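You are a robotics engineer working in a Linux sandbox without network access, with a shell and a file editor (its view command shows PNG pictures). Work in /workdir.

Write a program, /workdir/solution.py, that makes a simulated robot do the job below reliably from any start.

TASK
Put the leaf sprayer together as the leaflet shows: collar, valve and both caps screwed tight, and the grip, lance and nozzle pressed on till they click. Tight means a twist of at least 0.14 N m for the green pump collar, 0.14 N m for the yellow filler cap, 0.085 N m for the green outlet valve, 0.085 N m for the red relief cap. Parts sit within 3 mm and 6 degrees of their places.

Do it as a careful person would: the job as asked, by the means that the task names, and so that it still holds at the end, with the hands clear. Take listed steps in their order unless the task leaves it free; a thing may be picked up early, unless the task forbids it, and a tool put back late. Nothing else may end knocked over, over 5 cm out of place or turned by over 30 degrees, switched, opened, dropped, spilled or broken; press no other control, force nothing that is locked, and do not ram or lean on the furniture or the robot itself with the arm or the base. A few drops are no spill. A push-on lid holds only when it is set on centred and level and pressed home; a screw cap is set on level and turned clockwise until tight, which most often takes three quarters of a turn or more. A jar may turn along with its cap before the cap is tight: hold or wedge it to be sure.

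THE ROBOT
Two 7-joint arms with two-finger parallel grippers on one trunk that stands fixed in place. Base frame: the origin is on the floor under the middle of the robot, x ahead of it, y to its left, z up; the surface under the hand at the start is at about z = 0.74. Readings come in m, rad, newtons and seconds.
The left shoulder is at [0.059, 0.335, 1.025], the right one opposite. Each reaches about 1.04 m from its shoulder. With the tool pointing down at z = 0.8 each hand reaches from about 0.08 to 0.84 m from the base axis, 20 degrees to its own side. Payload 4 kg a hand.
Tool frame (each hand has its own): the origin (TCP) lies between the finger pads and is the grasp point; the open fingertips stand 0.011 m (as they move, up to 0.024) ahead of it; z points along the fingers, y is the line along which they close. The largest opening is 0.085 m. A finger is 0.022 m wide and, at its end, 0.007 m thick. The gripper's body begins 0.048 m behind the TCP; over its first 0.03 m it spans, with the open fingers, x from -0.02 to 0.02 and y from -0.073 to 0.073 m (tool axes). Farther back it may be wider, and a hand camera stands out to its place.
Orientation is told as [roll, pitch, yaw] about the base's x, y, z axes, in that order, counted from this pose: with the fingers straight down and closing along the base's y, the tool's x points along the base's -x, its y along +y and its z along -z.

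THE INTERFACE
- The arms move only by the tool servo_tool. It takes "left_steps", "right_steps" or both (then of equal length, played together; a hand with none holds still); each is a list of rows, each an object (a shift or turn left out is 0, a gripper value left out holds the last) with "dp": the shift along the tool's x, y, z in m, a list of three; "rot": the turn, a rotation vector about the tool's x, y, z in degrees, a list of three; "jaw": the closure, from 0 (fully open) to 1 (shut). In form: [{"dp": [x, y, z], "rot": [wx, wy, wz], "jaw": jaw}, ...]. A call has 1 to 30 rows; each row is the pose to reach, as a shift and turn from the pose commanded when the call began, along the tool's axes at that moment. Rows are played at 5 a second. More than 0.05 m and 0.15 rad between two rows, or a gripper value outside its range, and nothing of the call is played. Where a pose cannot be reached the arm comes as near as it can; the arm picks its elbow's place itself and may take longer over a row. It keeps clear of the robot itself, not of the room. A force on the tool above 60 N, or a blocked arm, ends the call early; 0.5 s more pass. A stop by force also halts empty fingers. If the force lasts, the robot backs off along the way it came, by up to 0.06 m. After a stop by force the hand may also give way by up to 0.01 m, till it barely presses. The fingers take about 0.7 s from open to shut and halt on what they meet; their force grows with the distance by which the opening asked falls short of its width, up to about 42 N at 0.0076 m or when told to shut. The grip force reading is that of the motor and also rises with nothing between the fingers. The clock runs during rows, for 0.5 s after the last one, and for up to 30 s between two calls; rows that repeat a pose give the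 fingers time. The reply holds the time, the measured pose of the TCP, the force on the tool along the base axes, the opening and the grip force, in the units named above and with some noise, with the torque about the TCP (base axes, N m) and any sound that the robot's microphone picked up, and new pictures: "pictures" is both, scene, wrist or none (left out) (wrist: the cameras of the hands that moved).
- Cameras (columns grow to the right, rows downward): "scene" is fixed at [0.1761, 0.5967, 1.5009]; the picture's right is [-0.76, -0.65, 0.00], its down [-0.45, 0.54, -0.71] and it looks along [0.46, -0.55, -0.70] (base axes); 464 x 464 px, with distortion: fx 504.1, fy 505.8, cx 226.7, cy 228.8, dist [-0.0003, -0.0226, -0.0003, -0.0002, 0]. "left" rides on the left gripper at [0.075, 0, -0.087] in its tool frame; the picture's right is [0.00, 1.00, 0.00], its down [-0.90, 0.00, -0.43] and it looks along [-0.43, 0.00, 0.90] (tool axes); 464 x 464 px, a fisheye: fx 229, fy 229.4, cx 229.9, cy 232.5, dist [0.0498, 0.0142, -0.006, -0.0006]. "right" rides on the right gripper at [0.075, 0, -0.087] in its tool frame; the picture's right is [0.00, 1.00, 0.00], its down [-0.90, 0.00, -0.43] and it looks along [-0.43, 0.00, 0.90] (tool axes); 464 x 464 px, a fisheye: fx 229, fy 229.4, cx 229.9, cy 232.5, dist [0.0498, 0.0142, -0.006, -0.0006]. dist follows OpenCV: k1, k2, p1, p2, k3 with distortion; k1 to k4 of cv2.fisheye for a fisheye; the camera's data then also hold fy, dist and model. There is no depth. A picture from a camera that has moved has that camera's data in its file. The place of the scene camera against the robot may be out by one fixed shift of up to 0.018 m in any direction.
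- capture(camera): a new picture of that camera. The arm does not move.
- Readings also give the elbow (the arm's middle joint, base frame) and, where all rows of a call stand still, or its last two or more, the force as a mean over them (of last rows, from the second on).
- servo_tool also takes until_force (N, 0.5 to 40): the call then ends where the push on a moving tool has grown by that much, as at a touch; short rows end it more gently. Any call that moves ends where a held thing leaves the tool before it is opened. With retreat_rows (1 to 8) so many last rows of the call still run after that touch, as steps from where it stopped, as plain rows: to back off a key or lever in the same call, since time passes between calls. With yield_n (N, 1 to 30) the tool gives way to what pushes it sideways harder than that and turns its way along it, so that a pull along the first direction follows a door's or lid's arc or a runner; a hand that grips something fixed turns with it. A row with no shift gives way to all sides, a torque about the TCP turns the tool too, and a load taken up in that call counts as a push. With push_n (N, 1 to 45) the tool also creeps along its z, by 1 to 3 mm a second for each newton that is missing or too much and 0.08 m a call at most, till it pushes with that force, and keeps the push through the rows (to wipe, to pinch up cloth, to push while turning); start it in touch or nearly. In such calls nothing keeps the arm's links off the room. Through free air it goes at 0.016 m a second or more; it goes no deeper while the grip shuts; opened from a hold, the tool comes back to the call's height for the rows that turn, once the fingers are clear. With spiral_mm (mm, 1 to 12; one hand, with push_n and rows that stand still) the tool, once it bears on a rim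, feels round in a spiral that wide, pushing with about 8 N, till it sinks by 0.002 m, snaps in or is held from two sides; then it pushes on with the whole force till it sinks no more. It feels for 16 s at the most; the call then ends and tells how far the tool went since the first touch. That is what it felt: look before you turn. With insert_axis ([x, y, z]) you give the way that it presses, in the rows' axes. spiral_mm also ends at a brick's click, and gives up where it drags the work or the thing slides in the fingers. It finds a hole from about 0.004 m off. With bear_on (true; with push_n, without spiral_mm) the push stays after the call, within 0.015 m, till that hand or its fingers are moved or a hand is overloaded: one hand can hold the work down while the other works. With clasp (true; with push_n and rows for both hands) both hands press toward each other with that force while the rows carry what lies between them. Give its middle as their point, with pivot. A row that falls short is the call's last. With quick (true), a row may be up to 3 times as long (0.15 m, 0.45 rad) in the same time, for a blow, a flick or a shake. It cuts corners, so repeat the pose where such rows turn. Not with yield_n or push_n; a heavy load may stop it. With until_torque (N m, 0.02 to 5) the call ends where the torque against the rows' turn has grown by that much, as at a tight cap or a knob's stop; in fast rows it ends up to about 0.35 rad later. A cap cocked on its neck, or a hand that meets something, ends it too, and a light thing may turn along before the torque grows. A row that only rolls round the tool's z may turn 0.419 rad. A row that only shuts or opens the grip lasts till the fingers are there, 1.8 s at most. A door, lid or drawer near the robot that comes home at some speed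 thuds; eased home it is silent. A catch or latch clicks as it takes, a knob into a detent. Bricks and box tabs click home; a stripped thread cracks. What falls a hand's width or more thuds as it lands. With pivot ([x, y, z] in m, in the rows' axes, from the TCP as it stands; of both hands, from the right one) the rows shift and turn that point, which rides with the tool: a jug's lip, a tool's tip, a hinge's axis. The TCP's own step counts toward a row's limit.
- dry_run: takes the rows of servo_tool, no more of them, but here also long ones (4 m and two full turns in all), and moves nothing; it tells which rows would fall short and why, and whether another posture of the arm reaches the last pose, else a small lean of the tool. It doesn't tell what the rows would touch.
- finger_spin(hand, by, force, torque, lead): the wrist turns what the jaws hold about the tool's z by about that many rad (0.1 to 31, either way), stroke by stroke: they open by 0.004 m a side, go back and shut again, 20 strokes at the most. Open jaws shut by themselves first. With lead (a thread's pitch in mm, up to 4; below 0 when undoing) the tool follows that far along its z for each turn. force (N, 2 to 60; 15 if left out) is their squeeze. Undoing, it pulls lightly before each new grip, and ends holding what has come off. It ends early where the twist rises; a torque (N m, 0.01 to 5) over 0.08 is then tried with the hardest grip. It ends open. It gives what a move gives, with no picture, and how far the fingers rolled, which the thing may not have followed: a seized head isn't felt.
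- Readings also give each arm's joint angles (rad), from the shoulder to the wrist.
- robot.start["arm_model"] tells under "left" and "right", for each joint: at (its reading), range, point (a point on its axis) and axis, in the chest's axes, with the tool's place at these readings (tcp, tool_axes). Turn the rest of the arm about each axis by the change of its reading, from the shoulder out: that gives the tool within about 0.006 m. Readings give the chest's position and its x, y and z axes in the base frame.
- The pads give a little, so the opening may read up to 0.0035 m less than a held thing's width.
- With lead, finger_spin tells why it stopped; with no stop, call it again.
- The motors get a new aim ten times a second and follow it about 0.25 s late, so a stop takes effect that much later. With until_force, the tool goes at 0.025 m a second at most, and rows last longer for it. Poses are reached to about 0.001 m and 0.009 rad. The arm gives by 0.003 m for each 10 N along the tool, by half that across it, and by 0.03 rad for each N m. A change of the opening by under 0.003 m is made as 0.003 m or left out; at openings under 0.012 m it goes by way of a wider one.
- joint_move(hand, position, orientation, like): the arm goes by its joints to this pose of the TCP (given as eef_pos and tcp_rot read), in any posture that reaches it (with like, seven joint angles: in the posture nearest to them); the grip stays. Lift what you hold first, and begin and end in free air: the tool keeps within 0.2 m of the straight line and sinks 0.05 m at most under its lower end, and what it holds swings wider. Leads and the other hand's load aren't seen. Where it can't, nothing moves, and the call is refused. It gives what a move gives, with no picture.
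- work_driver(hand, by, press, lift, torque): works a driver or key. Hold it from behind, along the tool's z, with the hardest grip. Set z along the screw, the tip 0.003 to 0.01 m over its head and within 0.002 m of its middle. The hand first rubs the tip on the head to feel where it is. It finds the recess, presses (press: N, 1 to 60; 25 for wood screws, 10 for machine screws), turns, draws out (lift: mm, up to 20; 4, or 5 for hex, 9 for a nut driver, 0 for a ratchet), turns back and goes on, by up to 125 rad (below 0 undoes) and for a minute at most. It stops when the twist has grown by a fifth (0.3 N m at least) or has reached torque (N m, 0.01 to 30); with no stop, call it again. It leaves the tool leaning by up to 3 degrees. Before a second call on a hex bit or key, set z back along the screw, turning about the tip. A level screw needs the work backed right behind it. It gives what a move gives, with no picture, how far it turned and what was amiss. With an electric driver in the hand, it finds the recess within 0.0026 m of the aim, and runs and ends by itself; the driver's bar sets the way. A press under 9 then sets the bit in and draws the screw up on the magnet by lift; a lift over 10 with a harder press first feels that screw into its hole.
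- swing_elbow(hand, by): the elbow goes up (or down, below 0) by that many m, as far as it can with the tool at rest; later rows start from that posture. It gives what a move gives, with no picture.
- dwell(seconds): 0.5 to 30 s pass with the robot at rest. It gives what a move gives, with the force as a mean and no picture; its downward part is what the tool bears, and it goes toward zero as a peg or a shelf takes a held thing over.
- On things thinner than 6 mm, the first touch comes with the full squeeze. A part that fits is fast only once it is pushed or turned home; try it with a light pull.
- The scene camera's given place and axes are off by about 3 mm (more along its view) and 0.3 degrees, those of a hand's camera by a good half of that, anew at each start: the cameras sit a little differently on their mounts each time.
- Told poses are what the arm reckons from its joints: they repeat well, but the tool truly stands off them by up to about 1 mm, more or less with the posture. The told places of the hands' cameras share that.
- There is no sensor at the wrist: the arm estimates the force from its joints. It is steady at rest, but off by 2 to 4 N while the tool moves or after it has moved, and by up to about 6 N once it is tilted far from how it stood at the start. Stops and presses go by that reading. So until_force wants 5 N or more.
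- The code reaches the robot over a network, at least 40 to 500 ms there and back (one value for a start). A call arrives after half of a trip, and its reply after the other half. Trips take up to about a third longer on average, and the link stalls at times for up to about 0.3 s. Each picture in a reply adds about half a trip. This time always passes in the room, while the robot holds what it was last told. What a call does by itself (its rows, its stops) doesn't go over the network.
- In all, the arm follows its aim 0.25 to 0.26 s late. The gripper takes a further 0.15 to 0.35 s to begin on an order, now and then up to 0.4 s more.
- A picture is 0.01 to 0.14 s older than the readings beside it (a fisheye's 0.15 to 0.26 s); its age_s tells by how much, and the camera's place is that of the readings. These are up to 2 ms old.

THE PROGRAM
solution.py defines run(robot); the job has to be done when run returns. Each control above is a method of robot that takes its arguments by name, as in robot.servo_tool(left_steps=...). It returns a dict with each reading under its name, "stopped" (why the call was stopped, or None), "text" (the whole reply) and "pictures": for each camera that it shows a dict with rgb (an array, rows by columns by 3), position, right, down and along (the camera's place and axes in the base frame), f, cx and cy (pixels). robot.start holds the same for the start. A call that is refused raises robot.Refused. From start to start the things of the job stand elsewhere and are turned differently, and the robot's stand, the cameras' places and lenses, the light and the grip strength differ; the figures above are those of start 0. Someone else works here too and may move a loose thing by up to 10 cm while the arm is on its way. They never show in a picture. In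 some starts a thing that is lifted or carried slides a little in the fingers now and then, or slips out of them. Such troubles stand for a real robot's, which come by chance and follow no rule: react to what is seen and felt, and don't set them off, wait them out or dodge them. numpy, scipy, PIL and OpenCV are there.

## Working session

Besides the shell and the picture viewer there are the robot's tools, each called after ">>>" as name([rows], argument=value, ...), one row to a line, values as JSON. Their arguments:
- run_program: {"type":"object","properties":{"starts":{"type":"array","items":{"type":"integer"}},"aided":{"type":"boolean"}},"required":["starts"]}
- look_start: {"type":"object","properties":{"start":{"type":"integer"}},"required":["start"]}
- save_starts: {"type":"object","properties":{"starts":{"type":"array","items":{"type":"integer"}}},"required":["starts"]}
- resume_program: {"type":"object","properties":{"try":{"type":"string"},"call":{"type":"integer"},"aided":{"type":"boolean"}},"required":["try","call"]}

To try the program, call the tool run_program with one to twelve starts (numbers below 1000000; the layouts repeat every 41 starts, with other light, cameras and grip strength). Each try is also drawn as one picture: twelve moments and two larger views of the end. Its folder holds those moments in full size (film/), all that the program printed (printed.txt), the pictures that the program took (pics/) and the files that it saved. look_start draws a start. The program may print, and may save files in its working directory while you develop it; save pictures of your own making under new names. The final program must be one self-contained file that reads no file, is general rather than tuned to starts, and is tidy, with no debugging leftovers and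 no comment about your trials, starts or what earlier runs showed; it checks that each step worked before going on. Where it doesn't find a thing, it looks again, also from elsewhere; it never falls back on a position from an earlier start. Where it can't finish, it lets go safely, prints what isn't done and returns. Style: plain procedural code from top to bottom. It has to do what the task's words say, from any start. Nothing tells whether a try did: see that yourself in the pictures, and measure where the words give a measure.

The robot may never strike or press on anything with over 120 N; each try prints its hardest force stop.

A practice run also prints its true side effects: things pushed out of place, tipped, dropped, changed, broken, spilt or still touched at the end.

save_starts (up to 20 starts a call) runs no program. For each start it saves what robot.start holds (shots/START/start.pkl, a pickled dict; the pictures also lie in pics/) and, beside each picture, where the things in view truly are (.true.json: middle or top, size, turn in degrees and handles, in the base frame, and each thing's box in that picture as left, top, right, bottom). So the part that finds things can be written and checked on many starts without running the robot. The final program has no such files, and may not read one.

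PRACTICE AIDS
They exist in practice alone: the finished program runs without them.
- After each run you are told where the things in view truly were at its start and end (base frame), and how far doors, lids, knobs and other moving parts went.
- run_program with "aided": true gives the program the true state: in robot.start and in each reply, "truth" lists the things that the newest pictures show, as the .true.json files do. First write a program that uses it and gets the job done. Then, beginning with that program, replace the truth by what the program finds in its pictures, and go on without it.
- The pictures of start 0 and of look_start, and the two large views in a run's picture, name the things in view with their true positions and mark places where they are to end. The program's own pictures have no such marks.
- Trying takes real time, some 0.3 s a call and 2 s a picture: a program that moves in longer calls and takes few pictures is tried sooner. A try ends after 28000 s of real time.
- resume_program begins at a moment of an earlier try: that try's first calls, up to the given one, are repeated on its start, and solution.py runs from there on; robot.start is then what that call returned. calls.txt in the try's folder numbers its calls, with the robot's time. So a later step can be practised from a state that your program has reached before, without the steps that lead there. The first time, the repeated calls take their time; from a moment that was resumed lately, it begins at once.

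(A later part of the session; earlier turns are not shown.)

```bash
cd /workdir; cat src/[a-z]_*.py dev/log.py > solution.py; python -m py_compile solution.py && python -c "import solution; print('ok')"; cat src/d_motion.py src/g_look.py
```

```text
ok


# ---------------------------------------------------------------- moving

class Trouble(Exception):
    """A step did not go as planned."""


def order(control, **arguments):
    try:
        state.reading = getattr(state.robot, control)(**arguments)
    except state.robot.Refused as refusal:
        raise Trouble("the robot refused a move (%s)" % refusal)
    state.clicked |= any(sound in str(state.reading.get("heard")) for sound in ("click", "snap"))
    return state.reading


def measured(hand):
    R = Rotation.from_euler("xyz", state.reading[hand + "_tcp_rot"]).as_matrix()
    return pose(np.multiply(state.reading[hand + "_eef_pos"], 1000), R) @ DOWNWARD


def joints(hand):
    return np.array(state.reading[hand + "_joint angles"], float)


def opening(hand):
    return 1000 * state.reading[hand + "_grip_width"]


def force(hand):
    return np.array(state.reading.get(hand + "_mean force", state.reading[hand + "_wrist_force"]), float)


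def other(hand):
    return HANDS[hand == "left"]


def jaw(width):
    return float(np.clip(1 - width / FULL_OPENING, 0, 1))


def set_jaws(hand, width):
    order("servo_tool", **{hand + "_steps": [{"jaw": jaw(width)}]})
    return opening(hand)


def play(hand, poses, width=None, **options):
    """Plays the poses as rows and keeps track of the commanded pose. False if the rows were stopped."""
    while poses:
        start, rows = state.aim[hand], []
        for T in poses[:30]:
            D = inverse(start) @ T
            rot = Rotation.from_matrix(D[:3, :3]).as_rotvec(degrees=True)
            rows.append({"dp": (D[:3, 3] / 1000).tolist(), "rot": rot.tolist()})
            if width is not None:
                rows[-1]["jaw"] = jaw(width)
            if np.linalg.norm(rot) > 150:
                break
        played, poses = poses[:len(rows)], poses[len(rows):]
        reply = order("servo_tool", **{hand + "_steps": rows}, **options)
        state.aim[hand] = played[-1]
        if reply["stopped"]:
            here = measured(hand)
            way = [T for A, B in zip([start] + played, played) for T in line(A, B, 0.3, 0.3)]
            on_the_way = "row's line" in reply["text"]
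            state.aim[hand] = min(way, key=lambda T: np.hypot(*gap(T, here))) if on_the_way else here
            return False
    return True


def settle(hand):
    """With the tool in free air, its measured pose tells what the commanded one is. True if they agreed."""
    here = measured(hand)
    far, bent = gap(here, state.aim[hand])
    state.aim[hand] = here if far > 1.5 or bent > 1.2 else line(state.aim[hand], here, far / 2.5 + 1e-6, 360)[0]
    return far < 3 and bent < 2


def through(hand, goals, step):
    return [T for A, B in zip((state.aim[hand], *goals), goals) for T in line(A, B, step)]


def glide(hand, *goals, width=None, step=25):
    """Moves through free air along straight lines."""
    way = through(hand, goals, step)
    arrived = play(hand, way + way[-1:], width)
    return settle(hand) and arrived


def feel(hand, *goals, step=4.5, newtons=7):
    """Moves slowly through the goals and stops at a touch. Gives how far short of the last one the tool stands."""
    play(hand, through(hand, goals, step), until_force=newtons)
    return gap(measured(hand), goals[-1])[0]


def pushing(hand, T, newtons):
    """The pose to command so that the tool, held at T, pushes straight down with this force: the arm gives."""
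    push = -newtons * Z
    step = np.r_[0.15 * (push + T[:3, 2] * (T[:3, 2] @ push)), 0, 0, 0]
    elbow = np.multiply(state.reading[hand + "_elbow"], 1000)
    for joint in (mirrored(hand, pose(SHOULDER))[:3, 3], elbow, carry(T, -WRIST_TO_TCP * Z)):
        give = np.cross(T[:3, 3] - joint, push) / JOINT_STIFFNESS
        step += np.r_[np.cross(give, T[:3, 3] - joint), np.degrees(give)]
    return nudged(T, step)


def load(hand, width=None):
    """Points that cover the hand and what it holds, in the tool's frame."""
    points = hand_shape(round(opening(hand) if width is None else width))[1]
    if state.held.get(hand):
        name, T = state.held[hand]
        points = np.vstack([points, carry(T, part_skin(name))])
    return points


def hand_solids(hand):
    return placed(measured(hand), hand_shape(round(opening(hand)))[0])


def raised(hand, T, points, level):
    """T lifted until all the points are above the level, and kept where the arm is neither stretched nor upright."""
    T = mirrored(hand, shifted(T, max(0, level - carry(T, points)[:, 2].min()) * Z))
    w = T[:3, 3] - WRIST_TO_TCP * T[:3, 2] - SHOULDER
    out = np.hypot(w[0], w[1])
    nearest = 0.22 * UPPER_ARM + np.sqrt(max(FOREARM ** 2 - (0.975 * UPPER_ARM - w[2]) ** 2, 0))
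    farthest = np.sqrt(max((REACH - 1) ** 2 - w[2] ** 2, 0))
    return mirrored(hand, shifted(T, (np.clip(out, nearest, farthest) - out) * unit(w * [1, 1, 0])))


def swing(hand, A, B, qa, qb):
    """The tool's poses while the joints go evenly from qa to qb."""
    n = int(abs(qb - qa).max() / 0.02) + 2
    off = A[:3, 3] - tool_pose(hand, qa)[:3, 3]
    fine = [shifted(tool_pose(hand, qa + (qb - qa) * k / n), off * (1 - k / n)) for k in range(1, n)] + [B]
    way, last = [], A
    for T, following in zip(fine, fine[1:]):
        far, bent = gap(last, following)
        if far > 42 or bent > 7.8:
            way, last = way + line(last, T, 45, 8.2), T
    return way + line(last, B, 45, 8.2)


def is_free(start, way, points, solids, margin):
    """Whether the way keeps the margin, or at least as much room as there is at its ends."""
    margin = min([margin] + [clearance(solids, carry(T, points)) - 1 for T in (start, way[-1])])
    fine = (T for A, B in zip([start] + way, way) for T in line(A, B, 15, 5))
    return all(clearance(solids, carry(T, points), max(margin, 0)) >= margin for T in fine)


def route(hand, goal, points):
    """A free way to the goal: the poses up, across and down, and the joint angles at the end of the way across."""
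    start, solids = state.aim[hand], np.vstack([obstacles(), hand_solids(other(hand))])
    q_start, q_goal = posture(hand, start, joints(hand)), posture(hand, goal)
    q_goal = posture(hand, goal, beyond=1) if q_goal is None else q_goal
    if q_goal is None:
        raise Trouble("the %s hand does not reach its place" % hand)
    far, bent = gap(start, goal)
    if far < 110 and abs(q_goal - q_start).max() < 0.6 and is_free(start, line(start, goal), points, solids, 8):
        return [], line(start, goal), [], q_goal
    turned_over = q_start[5] * q_goal[5] < 0
    for level in TABLE_TOP + np.array([125, 160, 200, 240, 290, 340]):
        A, B = raised(hand, start, points, level), raised(hand, goal, points, level)
        qa, qb = posture(hand, A, q_start), posture(hand, B, q_goal)
        up, across, down = line(start, A), swing(hand, A, B, qa, qb), line(B, goal)
        blanket = box(200, 1200, -1200, 1200, 600, TABLE_TOP + (150 if turned_over else 100))
        if (is_free(start, up, points, solids, 10) and is_free(B, down, points, solids, 10)
                and all(clearance(np.vstack([solids, blanket]), carry(T, points), 60) > (50 if turned_over else 18)
                        for P, Q in zip([A] + across, across) for T in line(P, Q, 20, 5))):
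            return up, across, down, qb
    raise Trouble("no free way for the %s hand" % hand)


def by_joints(hand, T, q):
    """Goes to T in the posture q, from and to places high above the table."""
    rpy = Rotation.from_matrix((T @ DOWNWARD)[:3, :3]).as_euler("xyz")
    order("joint_move", hand=hand, position=(T[:3, 3] / 1000).tolist(), orientation=rpy.tolist(), like=q.tolist())
    state.aim[hand] = T


def travel(hand, goal, width=None):
    """Takes the hand to the goal around all that is known, after the other hand has made room."""
    if state.at_work == other(hand):
        park(other(hand))
    state.at_work = hand
    points = load(hand) if width is None else np.vstack([load(hand), load(hand, width)])
    for attempt in range(3):
        up, across, down, q = route(hand, goal, points)
        if up and (attempt or q[5] * joints(hand)[5] < 0):
            arrived = play(hand, up)
            if arrived:
                by_joints(hand, across[-1], q)
                arrived = play(hand, down + [goal], width)
        else:
            way = up + across + down
            way = [T for before, T in zip([state.aim[hand]] + way, way) if max(gap(before, T)) > 0.01]
            arrived = play(hand, way + [goal], width)
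        if not arrived:
            settle(hand)
            raise Trouble("the %s hand was stopped on its way" % hand)
        if settle(hand):
            if abs(joints(hand)[2]) > 0.9 and joints(hand)[1] > 0.45:
                order("swing_elbow", hand=hand, by=0.3)
                settle(hand)
            return
    raise Trouble("the %s hand does not get to its place" % hand)


def park(hand):
    state.at_work = hand
    for yaw in sorted((90, 180, 250), key=lambda a: abs(wrapped(a - heading(-mirrored(hand, state.aim[hand])[:3, 0])))):
        goal = mirrored(hand, pose((480, 560, 1000)) @ turn(Z, yaw) @ DOWNWARD)
        if posture(hand, goal) is not None:
            travel(hand, goal)
            break
    state.at_work = None


def effort(hand, q, before=None):
    """A price for a posture: for its distance from the one before, a nearly straight wrist and a stretched elbow."""
    before = joints(hand) if before is None else before
    return (0.35 * abs(q - before).max() + 1.5 * (q[5] * before[5] < 0) + 12 * max(0, 0.5 - abs(q[5]))
            + 4 * max(0, 0.7 - q[3]) + 10 * max(0, 0.3 - q[1]) + 2 * max(0, abs(q[6]) - 2.5))


def viewpoint(target, distance, hands, unlike, slope):
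    """The hand and tool pose from which the target is best seen.

    If possible that is not from the places in unlike, and at least slope degrees away from straight above.
    """
    solids, choices = obstacles(), []
    blockers = solids[distances(solids, target[None])[:, 0] > 12]
    for hand in hands:
        outward = unit((target - SHOULDER * [1, 1 if hand == "left" else -1, 1]) * [1, 1, 0])
        for lean in range(0, 60, 12):
            for yaw in range(0, 360, 20):
                T = pose(target) @ turn(np.cross(outward, Z), lean) @ turn(Z, yaw) @ DOWNWARD @ pose((-18, 0, -distance))
                q = posture(hand, T)
                if q is not None:
                    sight = unit(carry(T, CAMERA) - target)
                    alike = sum(max(0, 32 - angle(sight, unit(eye - target))) for eye in unlike)
                    change = 2.5 * (state.at_work == other(hand))
                    steep = max(0, slope - angle(sight, Z))
                    choices.append((lean / 20 + effort(hand, q) + (alike + steep) / 6 + change, hand, T))
    best = None
    for price, hand, T in sorted(choices, key=lambda c: c[0]):
        if best and price >= best[0]:
            break
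        if clearance(solids, carry(T, load(hand))) > 14:
            price += 8 * hidden(blockers, carry(T, CAMERA), target + 12 * np.array([X, -X, Y, -Y])).mean()
            if not best or price < best[0]:
                best = price, hand, T
    return best and best[1:]


# ---------------------------------------------------------------- looking round

def photograph(hand):
    return developed(hand, state.robot.capture(camera=hand)["pictures"][hand])


def view(target, distance, hands=HANDS, unlike=(), slope=0):
    """Takes a hand to where it sees the target, if possible not as in the pictures unlike. Gives a list of pictures."""
    choice = viewpoint(np.array(target, float), distance, hands, [camera(p)[:3, 3] for p in unlike], slope)
    if not choice:
        return []
    travel(*choice)
    return [photograph(choice[0])]


def carried():
    """The solids of what the hands hold."""
    return np.vstack([NOTHING] + [placed(measured(h) @ H, part_solids(name)) for h, (name, H) in state.held.items()])


def track_tank(picture, guesses=()):
    """Updates the tank's pose from a picture that shows it about where it was, or at one of the guesses. False if not.

    A view from the side tells the distance badly, so there the tank is taken to stand still unless it plainly does not.
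    """
    things, held = assembly(), carried()
    starts = [shifted(T, (BOARD_TOP - T[2, 3]) * Z) for T in (state.tank, *guesses)]
    fits = [fit(things, T, [picture], held, [6, 6, 0.7, 0.1, 0.1, 4], reaches=(10, 6, 3, 2, 1.5)) for T in starts]
    score, T = max(((support(things, T, [picture], held), T) for T in fits), key=lambda f: f[0])
    if angle(camera(picture)[:3, 2], -Z) > 55:
        still = fit(things, starts[0], [picture], held, [0.2, 0.2, 0.7, 0.05, 0.05, 0.2], reaches=(3, 2, 1.5))
        if support(things, still, [picture], held) > score - 0.15:
            T = still
    if score > 0.45:
        state.tank = pose(T[:3, 3]) @ turn(Z, heading(T[:3, 0]))
    return score > 0.45


def find_tank(hands=HANDS):
    """Looks for the tank from high above, from one place after the other. Gives the last picture."""
    pictures = []
    for target in ((600, -50), (560, -200), (560, 150), (700, -100), (480, 0)):
        pictures += view((*target, BOARD_TOP + TANK_HEIGHT), 200, hands, pictures)
        T = search_tank(pictures) if pictures else None
        if T is not None:
            state.tank = T
            return pictures[-1]
    raise Trouble("the tank is not to be seen")


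def calibrate(hand):
    """Looks at the tank from three sides to learn the camera's white and its true place on the hand."""
    pictures = []
    for _ in range(3):
        pictures += view(carry(state.tank, 115 * Z), 55, [hand], pictures)
        if pictures and not track_tank(pictures[-1]):
            raise Trouble("the tank is not where it was")
    if len(pictures) > 1:
        balance_white(pictures)
        state.tank = fit(assembly(), shifted(state.tank, (BOARD_TOP - state.tank[2, 3]) * Z), pictures, NOTHING,
                         [6, 6, 0.5, 0.05, 0.05, 4], reaches=(6, 4, 3, 2, 1.5, 1.5), calibrate=True)
    return pictures


def survey():
    """Finds the tank, the board under it and the loose parts."""
    first = [developed(hand, state.reading["pictures"][hand]) for hand in HANDS]
    for picture in first:
        state.white[picture.hand] = np.float32([1.04, 1, 0.93]) * np.percentile(picture.rgb[..., 0], 97)
    state.tank = search_tank(first)
    if state.tank is None:
        find_tank()
    state.board = state.tank
    state.at_work = "left"
    for hand, side in (("right", -1), ("left", 1)):
        for attempt in range(3):
            try:
                state.album += calibrate(hand)
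                break
            except Trouble:
                find_tank()
        if gap(state.board, state.tank)[0] < 12:
            state.board = state.tank
        for x, y in ((130, 90), (70, 330), (-130, 330), (-150, 90)):
            state.album += view(carry(state.board, (x, side * y, 0)), 210, [hand])
    search_parts(list(PARTS), state.album)


def search_round(name, near):
    """Looks for a part in ever wider circles round a place, and then over the whole table. True if it is found."""
    state.loose.pop(name, None)
    state.album, state.lost[name] = [], near
    places = [near] * 2 + [carry(state.board, (x, y, 0)) for x in (-150, 110, -300) for y in (-330, -110, 110, 330)]
    for place in sorted(places, key=lambda p: np.linalg.norm(p - near)):
        state.album += view((*place[:2], floor_under(place)), 190, unlike=state.album[-1:] if place is near else ())
        if state.album:
            track_tank(state.album[-1])
            search_parts([name], state.album[-3:])
        if name in state.loose:
            return True
    return False


def look_closely(name, picture):
    """Measures a loose part anew in a picture from nearby. False if it is not about where it was."""
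    T = state.loose[name]
    earlier = [p for p in best_views(name, T, state.album, 3)
               if support({name: np.eye(4)}, T, [p], screens(name)) > 0.4]
    state.album.append(picture)
    T = measure(name, T, [picture] + earlier)[1]
    T = fit({name: np.eye(4)}, T, [picture], screens(name), [1.5, 1.5, 0.1, 0.3, 0.3, 3], pose(middle(name, T)), (3, 2, 1.5))
    if support({name: np.eye(4)}, T, [picture], screens(name)) < 0.4:
        return False
    state.loose[name] = spun_like(name, T, state.loose[name])
    return True


def look_in_hand(hand, picture):
    """Measures how the part sits in the fingers; that it has slid far is believed only where it is plain to see."""
    name, H = state.held[hand]
    tool, things = measured(hand), {name: np.eye(4)}
    contact = tool @ pose((tip(opening(hand)) - 6) * Z)
    swivel = 0.1 if name == "ball" else 1
    near = fit(things, tool @ H, [picture], NOTHING, [0.6, 0.5, 0.15, 0.3 * swivel, 0.6 * swivel, swivel], contact, (3, 2, 1.5))
    far = fit(things, tool @ H, [picture], NOTHING, [4, 1, 4, swivel, 9 * swivel, 6 * swivel], contact, (16, 12, 9, 6, 4, 3, 2, 1.5))
    slid = support(things, far, [picture], NOTHING) > max(support(things, near, [picture], NOTHING) + 0.2, 0.5)
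    state.held[hand] = name, spun_like(name, inverse(tool) @ (far if slid else near), H)


def relocate_tank(hands=HANDS):
    """Looks at the tank from above where it was, and searches for it if it is not there. Gives a picture of it."""
    pictures = view(carry(state.tank, 115 * Z), 110, hands)
    return pictures[0] if pictures and track_tank(pictures[0]) else find_tank(hands)


def look_at_rod(pictures):
    """The plunger leans in the barrel till the collar is on: measures which way. False if it is not there."""
    things, foot = {"plunger": np.eye(4)}, state.tank @ on_neck("plunger", PARTS["plunger"]["rest"]) @ pose(5 * Z)
    blockers = placed(state.tank, tank_solids("plunger"))
    leans = [(way, lean) for lean in (0.5, 2, 3.5, 5, 6.5, 8) for way in np.linspace(0, 360, int(4 * lean), endpoint=False)]
    poses = [foot @ turn(Z, way) @ turn(Y, lean) @ pose(-5 * Z) for way, lean in leans]
    poses = sorted(poses, key=lambda T: -support(things, T, pictures, blockers))[:5]
    poses = [fit(things, T, pictures, blockers, [0.4, 0.4, 1, 2, 2, 0.1], foot, (3, 2, 1.5)) for T in poses]
    score, T = max(((support(things, T, pictures, blockers), T) for T in poses), key=lambda f: f[0])
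    state.mounted["plunger"] = inverse(state.tank) @ T
    return score > 0.4


def look_at_seat(name, pictures):
    """Whether the pictures show a part sitting on its neck, level and low enough."""
    things, blockers = {name: np.eye(4)}, placed(state.tank, tank_solids(name))
    seat = state.tank @ state.mounted[name]
    T = fit(things, seat, pictures, blockers, [0.5, 0.5, 4, 1.5, 1.5, 10], seat @ pose(height(name) / 2 * Z))
    return support(things, T, pictures, blockers) > 0.38 and -7 < T[2, 3] - seat[2, 3] < 4.5 and angle(T[:3, 2], Z) < 12
```

```bash
cd /workdir; cat src/e_vision.py src/f_find.py
```

```text
# ---------------------------------------------------------------- seeing

def developed(hand, shot):
    """A picture from a hand camera, with what is needed to measure in it."""
    axes = np.array([shot["right"], shot["down"], shot["along"]], float)
    return SimpleNamespace(hand=hand, rgb=np.float32(shot["rgb"]), told=pose(np.multiply(shot["position"], 1000), axes.T),
                           focal=np.array([shot["f"], shot["fy"]]), centre=np.array([shot["cx"], shot["cy"]]),
                           lens=np.r_[shot["dist"][::-1], 1], hands=np.vstack([hand_solids(h) for h in HANDS]))


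def camera(picture):
    return picture.told @ state.mount[picture.hand]


def project(picture, points):
    p = carry(inverse(camera(picture)), points)
    off_axis = np.arctan2(np.hypot(p[..., 0], p[..., 1]), p[..., 2])[..., None]
    return picture.centre + picture.focal * unit(p[..., :2]) * off_axis * np.polyval(picture.lens, off_axis ** 2)


def sight(picture, pixel):
    """The direction in which the camera sees this pixel."""
    p, table = (pixel - picture.centre) / picture.focal, np.linspace(0, 1.5, 300)
    off_axis = np.interp(np.linalg.norm(p), table * np.polyval(picture.lens, table ** 2), table)
    return camera(picture)[:3, :3] @ np.r_[unit(p) * np.sin(off_axis), np.cos(off_axis)]


def in_frame(picture, pixels):
    inside = ((pixels > 3) & (pixels < np.array(picture.rgb.shape[1::-1]) - 4)).all(-1)
    return inside & (np.linalg.norm((pixels - picture.centre) / picture.focal, axis=-1) < 1.14)


def shades(picture, pixels):
    """The colours at a table of pixels, as shares of white."""
    rgb = cv2.remap(picture.rgb, np.float32(pixels), None, cv2.INTER_LINEAR, borderMode=cv2.BORDER_REPLICATE)
    return rgb / state.white[picture.hand]


def likeness(colour, rgb):
    """From 0 to 1: how well a table of shades matches the colour."""
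    h, s, v = cv2.split(cv2.cvtColor(np.float32(rgb), cv2.COLOR_RGB2HSV))
    return np.clip(0.5 + np.minimum.reduce(COLOURS[colour](np.where(h > 290, h - 360, h), s, v)), 0, 1)


def circle(frame, z, r, kind):
    """Points on a rim, their tangents and their kind."""
    a = np.linspace(0, 2 * np.pi, int(14 + 1.3 * r), endpoint=False)
    radial = np.c_[np.cos(a), np.sin(a), 0 * a]
    return carry(frame, r * radial + z * Z), np.cross(Z, radial) @ frame[:3, :3].T, np.full(len(a), kind, "U8")


@functools.lru_cache(None)
def drawing(name):
    """What the camera can make out of a thing: its rims, its turned pieces and its solids."""
    if name == "tank":
        r, rims, pieces = 9, [circle(pose((*neck, 0)), *bore, "hole") for neck, bore in BORES.items()], []
        for a, across, along in ((0, 60, 100), (90, 100, 60), (180, 60, 100), (270, 100, 60)):
            frame = turn(Z, a) @ pose((across - r, 0, TANK_HEIGHT - r)) @ turn(X, 90)
            pieces.append((frame, (r - along, along - r, r), "white"))
        solids = [box(-60, 60, r - 100, 100 - r, 0, TANK_HEIGHT - r), box(r - 60, 60 - r, -100, 100, 0, TANK_HEIGHT - r),
                  box(r - 60, 60 - r, r - 100, 100 - r, 0, TANK_HEIGHT)]
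        solids += [placed(frame, cylinder(r, *section[:2]))[0] for frame, section, _ in pieces]
        solids += [cylinder(NECKS[neck][-1][2], TANK_HEIGHT, bore[0], *neck) for neck, bore in BORES.items()]
        return rims, pieces, np.array(solids)
    pieces = turned_pieces(name)
    rims = [circle(frame, z, r, colour) for frame, s, colour in pieces for z, r in ((s[0], s[2]), (s[1], s[-1]))[len(s) - 3:]]
    rims += [circle(np.eye(4), z, r, "coral" if name == "seal" else "hole") for z, r in PARTS[name]["holes"]]
    return rims, pieces, part_solids(name)


def outline(name, eye):
    """The edges of a thing as seen from the eye, in its own frame: points, outward directions and kinds.

    The kind is the thing's colour (or "plain") on its silhouette, "hole" on the rim of a dark hole, else "inner".
    """
    if name == "ball":
        centre = height(name) / 2 * Z
        facing = pose(centre, Rotation.align_vectors([eye - centre], [Z])[0].as_matrix())
        points, _, kinds = circle(facing, 0, height(name) / 2, "blue")
        return points, unit(points - centre), kinds
    rims, pieces, solids = drawing(name)
    curves = list(rims)
    for frame, s, colour in pieces:
        e, z = carry(inverse(frame), eye), np.linspace(s[0], s[1], int((s[1] - s[0]) / 3.5) + 3)[1:-1, None]
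        slope = (s[-1] - s[2]) / (s[1] - s[0])
        cosine = (s[2] + slope * (e[2] - s[0])) / (np.hypot(e[0], e[1]) + 1e-9)
        for side in (1, -1) if abs(cosine) < 1 else ():
            a = np.arctan2(e[1], e[0]) + side * np.arccos(cosine)
            radial = np.array([np.cos(a), np.sin(a), 0])
            curves.append((carry(frame, (s[2] + slope * (z - s[0])) * radial + z * Z),
                           np.tile(frame[:3, :3] @ (Z + slope * radial), (len(z), 1)), np.full(len(z), colour, "U8")))
    points, tangents, kinds = map(np.concatenate, zip(*curves))
    view = unit(points - eye)
    outward = unit(np.cross(tangents, view))
    plus, minus = (hidden(solids, eye, eye + 3 * (points + side * outward - eye)) for side in (0.8, -0.8))
    hole = kinds == "hole"
    flip = np.where(hole, (outward * np.cross(tangents, Z)).sum(1) < 0, plus & ~minus)
    outward[flip] *= -1
    kinds[(plus == minus) & ~hole] = "inner"
    keep = ~hidden(solids, eye, points - 0.5 * view, -0.25) & ((name != "tank") | (kinds != "inner"))
    return points[keep], outward[keep], kinds[keep]


def in_view(things, T, picture, blockers):
    """The edge points of the things (names and poses in the frame T) that the picture should show.

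    Gives the points in that frame, their pixels, their outward directions in the picture, their kinds,
    and the share of all edge points that they make up.
    """
    eye, found, count = camera(picture)[:3, 3], [], 0
    for name, P in things.items():
        points, outward, kinds = outline(name, carry(inverse(T @ P), eye))
        points, outward, count = carry(P, points), outward @ P[:3, :3].T, count + len(points)
        for neighbour, Q in things.items():
            if neighbour != name and neighbour not in ("seal", "ball"):
                keep = ~hidden(placed(Q, drawing(neighbour)[2]), carry(inverse(T), eye), points, -0.3)
                points, outward, kinds = points[keep], outward[keep], kinds[keep]
        found.append((points, outward, kinds))
    points, outward, kinds = map(np.concatenate, zip(*found))
    world = carry(T, points)
    pixels = project(picture, world)
    normals = unit(project(picture, carry(T, points + outward)) - pixels)
    keep = in_frame(picture, pixels) & ~hidden(picture.hands, eye, world, 1.2) & ~hidden(blockers, eye, world)
    return points[keep], pixels[keep], normals[keep], kinds[keep], keep.sum() / max(count, 1)


def across_edges(picture, pixels, normals, kinds, offsets):
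    """Along lines across the edges: the shades, and their likeness to each edge's own colour."""
    rgb = shades(picture, pixels[:, None] + normals[:, None] * offsets[:, None])
    own = np.zeros(rgb.shape[:2])
    for colour in set(kinds) & set(COLOURS):
        own[kinds == colour] = likeness(colour, rgb[kinds == colour])
    return rgb, own


def matches(things, T, picture, blockers, reach):
    """Pairs the edge points with edges in the picture within about reach pixels, and weighs each pair."""
    points, pixels, normals, kinds, _ = in_view(things, T, picture, blockers)
    if not len(points):
        return points, pixels, normals, kinds, np.zeros(0)
    offsets = np.arange(-1.5 * reach - 2, 1.5 * reach + 2.1, 0.5)
    rgb, own = across_edges(picture, pixels, normals, kinds, offsets)
    slope = 2 * ndimage.gaussian_filter1d(rgb, 1.1 + reach / 12, axis=1, order=1)
    light = slope.mean(2)
    strength = np.sqrt(light ** 2 + 2 * ((slope - light[..., None]) ** 2).sum(2))
    coloured = np.isin(kinds, list(COLOURS))
    inside, outside = (own[:, np.clip(np.arange(len(offsets)) + by, 0, len(offsets) - 1)] for by in (-3, 4))
    gate = np.where(coloured[:, None], 0.12 + 0.88 * inside * (1 - 0.8 * outside), 0.5 if reach < 5 else 0.25)
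    gate[kinds == "hole"] = light[kinds == "hole"] > 0
    peak = (strength >= np.roll(strength, 1, 1)) & (strength > np.roll(strength, -1, 1))
    merit = peak * gate * np.tanh(strength / 0.09)
    best, row = (merit * np.exp(-(offsets / reach) ** 2))[:, 1:-1].argmax(1) + 1, np.arange(len(points))
    before, at, after = (strength[row, best + k] for k in (-1, 0, 1))
    found = offsets[best] + np.clip(0.25 * (before - after) / np.minimum(before - 2 * at + after, -1e-9), -0.25, 0.25)
    return points, pixels + normals * found[:, None], normals, kinds, merit[row, best]


def astray(picture, T, pair):
    """By how many pixels each edge point stands outside the edge that it was paired with."""
    points, pixels, normals = pair[:3]
    return ((project(picture, carry(T, points)) - pixels) * normals).sum(1)


def fit(things, T, pictures, blockers, slack, pivot=None, reaches=(9, 6, 3, 2, 1.5), calibrate=False):
    """Moves the frame T till the edges of the things lie on those in the pictures.

    slack: how far it may be off, in mm along and in degrees about the axes of the pose pivot.
    With calibrate, the place of the camera on its hand is put right too.
    """
    pivot = T if pivot is None else pivot
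    slack = np.r_[slack, 0.4, [1.5, 1.5, 1.5, 0.15, 0.15, 0.15] if calibrate else []]
    x, lever = np.zeros(len(slack)), inverse(pivot) @ T

    def moved(x):
        if calibrate:
            state.mount[pictures[0].hand] = nudged(np.eye(4), x[7:])
        return pivot @ nudged(np.eye(4), x[:6]) @ lever

    def misfit(x):
        T = moved(x)
        return np.concatenate([astray(picture, T, pair) + x[6] * (pair[3] != "hole") * (pair[3] != "inner")
                               for picture, pair in zip(pictures, pairs)])

    for reach in reaches:
        pairs = [matches(things, moved(x), picture, blockers, reach) for picture in pictures]
        weights, r, step = np.concatenate([pair[-1] for pair in pairs]), misfit(x), 0 * x
        J = np.array([(misfit(x + 0.02 * d) - r) / 0.02 for d in np.eye(len(x))]).T
        for spread in np.array([1, 0.7, 0.5, 0.35, 0.35, 0.35]) * reach:
            w = weights / (1 + ((r + J @ step) / spread) ** 2) * 1.5 / (1 + reach)
            prior = 1 / (slack ** 2 + (x + step) ** 2 / 6)
            step = np.linalg.solve(J.T * w @ J + np.diag(prior), -J.T * w @ r - prior * x)
        x = x + step
    return moved(x)


def overlap(name, T, picture, blockers):
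    """A rough measure, from 0 to 1, of how well a patch of the part's colour fills its silhouette."""
    _, pixels, normals, kinds, share = in_view({name: np.eye(4)}, T, picture, blockers)
    coloured = np.isin(kinds, list(COLOURS))
    if coloured.sum() < 6:
        return 0
    own = across_edges(picture, pixels, normals, kinds, np.array([-3.5, -1.5, 1.5, 3.5]))[1][coloured]
    return (own @ [0.5, 0.5, -0.5, -0.5]).mean() * share ** 0.3


def support(things, T, pictures, blockers):
    """From 0 to 1: how closely the edges of the things lie on edges of the right kind in the pictures."""
    votes = weights = 0
    for picture in pictures:
        pair = matches(things, T, picture, blockers, 2)
        kinds, nearness = pair[3], 200 / np.linalg.norm(camera(picture)[:3, 3] - T[:3, 3])
        vote = np.minimum(pair[4] * np.where(np.isin(kinds, ("plain", "inner")), 2, 1.2), 1)
        vote = vote / (1 + (astray(picture, T, pair) / 1.3) ** 4)
        weight = np.where(kinds == "inner", 0.3, 1) * nearness
        votes, weights = votes + weight @ np.where(kinds == "inner", 0.4 + 0.6 * vote, vote), weights + weight.sum()
    return votes / (weights + 3)


def share_shown(things, T, picture, blockers):
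    return in_view(things, T, picture, blockers)[-1]


# ---------------------------------------------------------------- finding things in pictures

def assembly():
    return {"tank": np.eye(4), **state.mounted}


def balance_white(pictures):
    """Takes the brighter part of the tank's top for white."""
    top = carry(state.tank, [(x, y, TANK_HEIGHT) for x in (-46, -38, 38, 46) for y in (-88, -75, -30, 30, 75, 88)])
    seen = []
    for picture in pictures:
        pixels = project(picture, top)
        keep = in_frame(picture, pixels) & ~hidden(picture.hands, camera(picture)[:3, 3], top, 3)
        seen.append(shades(picture, pixels[None])[0, keep])
    seen = np.vstack(seen)
    if len(seen) > 8:
        state.white[pictures[0].hand] *= np.median(seen[seen.min(1) >= np.percentile(seen.min(1), 60)], axis=0)


def search_tank(pictures):
    """Looks for the tank's white oblong in a view from above that is made of the pictures. Gives its pose or None."""
    grid = np.stack(np.meshgrid(np.arange(330, 950, 6), np.arange(-480, 480, 6), BOARD_TOP + TANK_HEIGHT), -1)[:, :, 0]
    votes, views = np.zeros((2, *grid.shape[:2]), np.float32)
    for picture in pictures:
        pixels = project(picture, grid)
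        covered = hidden(picture.hands, camera(picture)[:3, 3], grid.reshape(-1, 3), 2).reshape(votes.shape)
        valid = in_frame(picture, pixels) & ~covered
        votes += valid * (2 * likeness("white", shades(picture, pixels)) - 1)
        views += valid
    guesses, patch = [], np.stack(np.meshgrid(*[np.arange(-150, 151, 6)] * 2, 0), -1)[:, :, 0]
    for yaw in range(0, 180, 6):
        beyond = (abs(patch @ turn(Z, yaw)[:3, :3]) - [60, 100, 99]).max(-1)
        match = cv2.filter2D(votes / np.maximum(views, 1), -1, np.float32((beyond < 0) * 1.6 - (beyond < 24) * 0.6))
        at = np.unravel_index(match.argmax(), match.shape)
        guesses.append((match[at], pose(grid[at] - TANK_HEIGHT * Z) @ turn(Z, yaw)))
    found = [fit(assembly(), T @ turn(Z, flip), pictures, NOTHING, [15, 15, 0.5, 0.1, 0.1, 8], reaches=(14, 10, 6, 4, 2))
             for _, T in sorted(guesses, key=lambda g: -g[0])[:2] for flip in (0, 180)]
    scores = [support(assembly(), T, pictures, NOTHING) for T in found]
    return found[np.argmax(scores)] if max(scores) > 0.45 else None


@functools.lru_cache(None)
def resting_ways(name):
    """The ways in which a part can rest on a flat top: its tilt, and the height of its middle."""
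    z, r = np.array([(s[k], s[2 - 3 * k]) for s in PARTS[name]["sections"] for k in (0, 1)]).T
    if name in ("ball", "seal"):
        return [(0, height(name) / 2)]
    tilts = np.radians(np.arange(181))[:, None]
    above = (r * np.sin(tilts) - (z - np.average(z, weights=r ** 2)) * np.cos(tilts)).max(1)
    low = np.flatnonzero(above == ndimage.minimum_filter1d(above, 9))
    return [(int(t), (r * np.sin(tilts[t]) - (z - height(name) / 2) * np.cos(tilts[t])).max()) for t in low]


def at_rest(name, way, place, yaw, spin=0):
    """The pose of a part that rests in this way with its middle above the place."""
    return pose(place + way[1] * Z) @ turn(Z, yaw) @ turn(Y, way[0]) @ turn(Z, spin) @ pose(-height(name) / 2 * Z)


def resting_poses(name, place, count=12):
    for way in resting_ways(name):
        lying, sided = 0 < way[0] < 180, name == "nozzle"
        for yaw in np.linspace(0, 360, count, endpoint=False) if lying or sided else [0]:
            for spin in (79, -79) if lying and sided else [0]:
                yield at_rest(name, way, place, yaw, spin)


def patches(name, picture, blockers):
    """The patches in the picture that could be the part: their solid angles and the places of the floor under them."""
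    coloured = [(s, colour) for s, colour in zip(PARTS[name]["sections"], PARTS[name]["colours"]) if colour]
    sizes = sum(2 * (s[1] - s[0]) * s[2] for s, _ in coloured), np.pi * max(s[2] for s, _ in coloured) ** 2
    mask = np.uint8(likeness(coloured[0][1], picture.rgb / state.white[picture.hand]) > 0.5)
    _, _, stats, centres = cv2.connectedComponentsWithStats(cv2.morphologyEx(mask, cv2.MORPH_CLOSE, np.ones((3, 3))))
    eye, blockers = camera(picture)[:3, 3], np.vstack([picture.hands, blockers])
    for area, centre in zip(stats[1:, 4] / picture.focal.prod(), centres[1:]):
        way = sight(picture, centre) if area > 3e-4 and in_frame(picture, centre) else Z
        for level in (TABLE_TOP, BOARD_TOP, BOARD_TOP + TANK_HEIGHT) if way[2] < -0.3 else ():
            far = (level + 14 - eye[2]) / way[2]
            spot = eye + far * way
            if (250 < spot[0] < 1000 and abs(spot[1]) < 750 and 0.2 * min(sizes) < area * far ** 2 < 2 * sum(sizes)
                    and level in floors_near(spot) and not hidden(blockers, eye, (spot - 25 * way)[None])[0]):
                yield far, spot - 14 * Z, way


def guesses(name, picture, place, way):
    """Resting poses that put the coloured portion of the part on the line of sight."""
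    pieces = [(carry(frame, (s[0] + s[1]) / 2 * Z), (s[1] - s[0]) * s[2])
              for frame, s, colour in turned_pieces(name) if colour != "plain"]
    centre = sum(p * area for p, area in pieces) / sum(area for _, area in pieces)
    eye = camera(picture)[:3, 3]
    for T in resting_poses(name, place):
        for c in carry(T, [centre, (height(name) - 4) * Z][:1 + (T[2, 2] > 0.99 and height(name) > 50)]):
            yield shifted(T, eye + way * (c[2] - eye[2]) / way[2] - c)


def measure(name, T, pictures, reaches=(9, 6, 3, 2, 1.5)):
    """Fits a loose part to the pictures, both freely and as resting on a flat top. Gives the better score and pose."""
    things, blockers, swivel = {name: np.eye(4)}, screens(name), 0.1 if name == "ball" else 10
    free = fit(things, T, pictures, blockers, [8, 8, 2, swivel, swivel, 2 * swivel], pose(middle(name, T)), reaches)
    if name == "seal" and free[2, 2] < 0:
        free = free @ pose(height(name) * Z) @ turn(X, 180)
    centre, yaw = middle(name, free), heading(free[:3, 2])
    way = min(resting_ways(name), key=lambda w: abs(w[0] - angle(free[:3, 2], Z)))
    floors = floors_near(centre, 10 + height(name) / 2 * np.hypot(*free[:2, 2]) + PARTS[name]["sections"][0][2])
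    place = np.r_[centre[:2], min(floors, key=lambda z: abs(z + way[1] - centre[2]))]
    spin = heading(at_rest(name, way, place, yaw)[:3, :3].T @ free[:3, 0])
    resting = at_rest(name, way, place, yaw, spin)
    slack = [5, 5, 0.1, swivel if 0 < way[0] < 180 else 0.1, 0.1, swivel]
    resting = fit(things, resting, pictures, blockers, slack, pose(middle(name, resting)) @ turn(Z, yaw), (5, 3, 2, 1.5))
    doubt = 0.94 if len(set(floors)) > 1 else 0.85
    return max((doubt * support(things, free, pictures, blockers), free),
               (support(things, resting, pictures, blockers), resting), key=lambda f: f[0])


def best_views(name, T, pictures, count=4):
    blockers = screens(name)
    return sorted(pictures, key=lambda p: -share_shown({name: np.eye(4)}, T, p, blockers)
                  / np.linalg.norm(camera(p)[:3, 3] - T[:3, 3]))[:count]


def candidates(name, pictures):
    """Scores and poses for all that might be the part in the pictures."""
    blockers, groups = screens(name), []
    spots = [(*patch, picture) for picture in pictures for patch in patches(name, picture, blockers)]
    for _, place, way, picture in sorted(spots, key=lambda s: s[0]):
        group = next((g for g in groups if np.linalg.norm(g[0][1] - place) < 22), None)
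        if group is None:
            groups.append([(picture, place, way)])
        else:
            group.append((picture, place, way))
    likely = [[state.board @ pose((x, y, 0))] for x, y, _, _ in STANDS if height(name) > 80]
    for group in groups:
        likely.append([])
        for picture, place, way in group[:2]:
            rough = [(overlap(name, T, picture, blockers), T) for T in guesses(name, picture, place, way)]
            likely[-1] += [T for score, T in sorted(rough, key=lambda r: r[0])[-4:] + rough[:1] if score > 0.15]
    ranked = []
    for poses in filter(None, likely):
        views = best_views(name, poses[0], pictures, 3)
        rough = [(np.mean([overlap(name, T, p, blockers) for p in views]), T) for T in poses]
        ranked.append(sorted(rough, key=lambda r: -r[0]))
    for group in sorted(ranked, key=lambda g: -g[0][0])[:5]:
        tried = []
        for score, T in group:
            alike = any(gap(T, U)[1] < 20 and gap(T, U)[0] < 6 for U in tried)
            if score > 0.1 and not alike and (len(tried) < 3 or T[2, 2] > 0.99):
                tried.append(T)
                yield measure(name, T, best_views(name, T, pictures))


def search_parts(names, pictures):
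    """Looks for the loose parts in the pictures and notes where they lie. The least doubtful part chooses first."""
    found = {name: sorted(candidates(name, pictures), key=lambda c: -c[0]) for name in names}
    while True:
        for name, options in found.items():
            taken = [placed(T, part_solids(n)) for n, T in state.loose.items()]
            options[:] = [(score, T) for score, T in options if score > 0.42 and name not in state.loose
                          and clearance(np.vstack(taken + [NOTHING]), carry(T, part_skin(name))) > -3]
        leads = {name: options[0][0] - max([0.3] + [score for score, T in options if gap(T, options[0][1])[0] > 120])
                 for name, options in found.items() if options}
        if not leads:
            return
        name = max(leads, key=leads.get)
        state.loose[name] = found[name][0][1]
```

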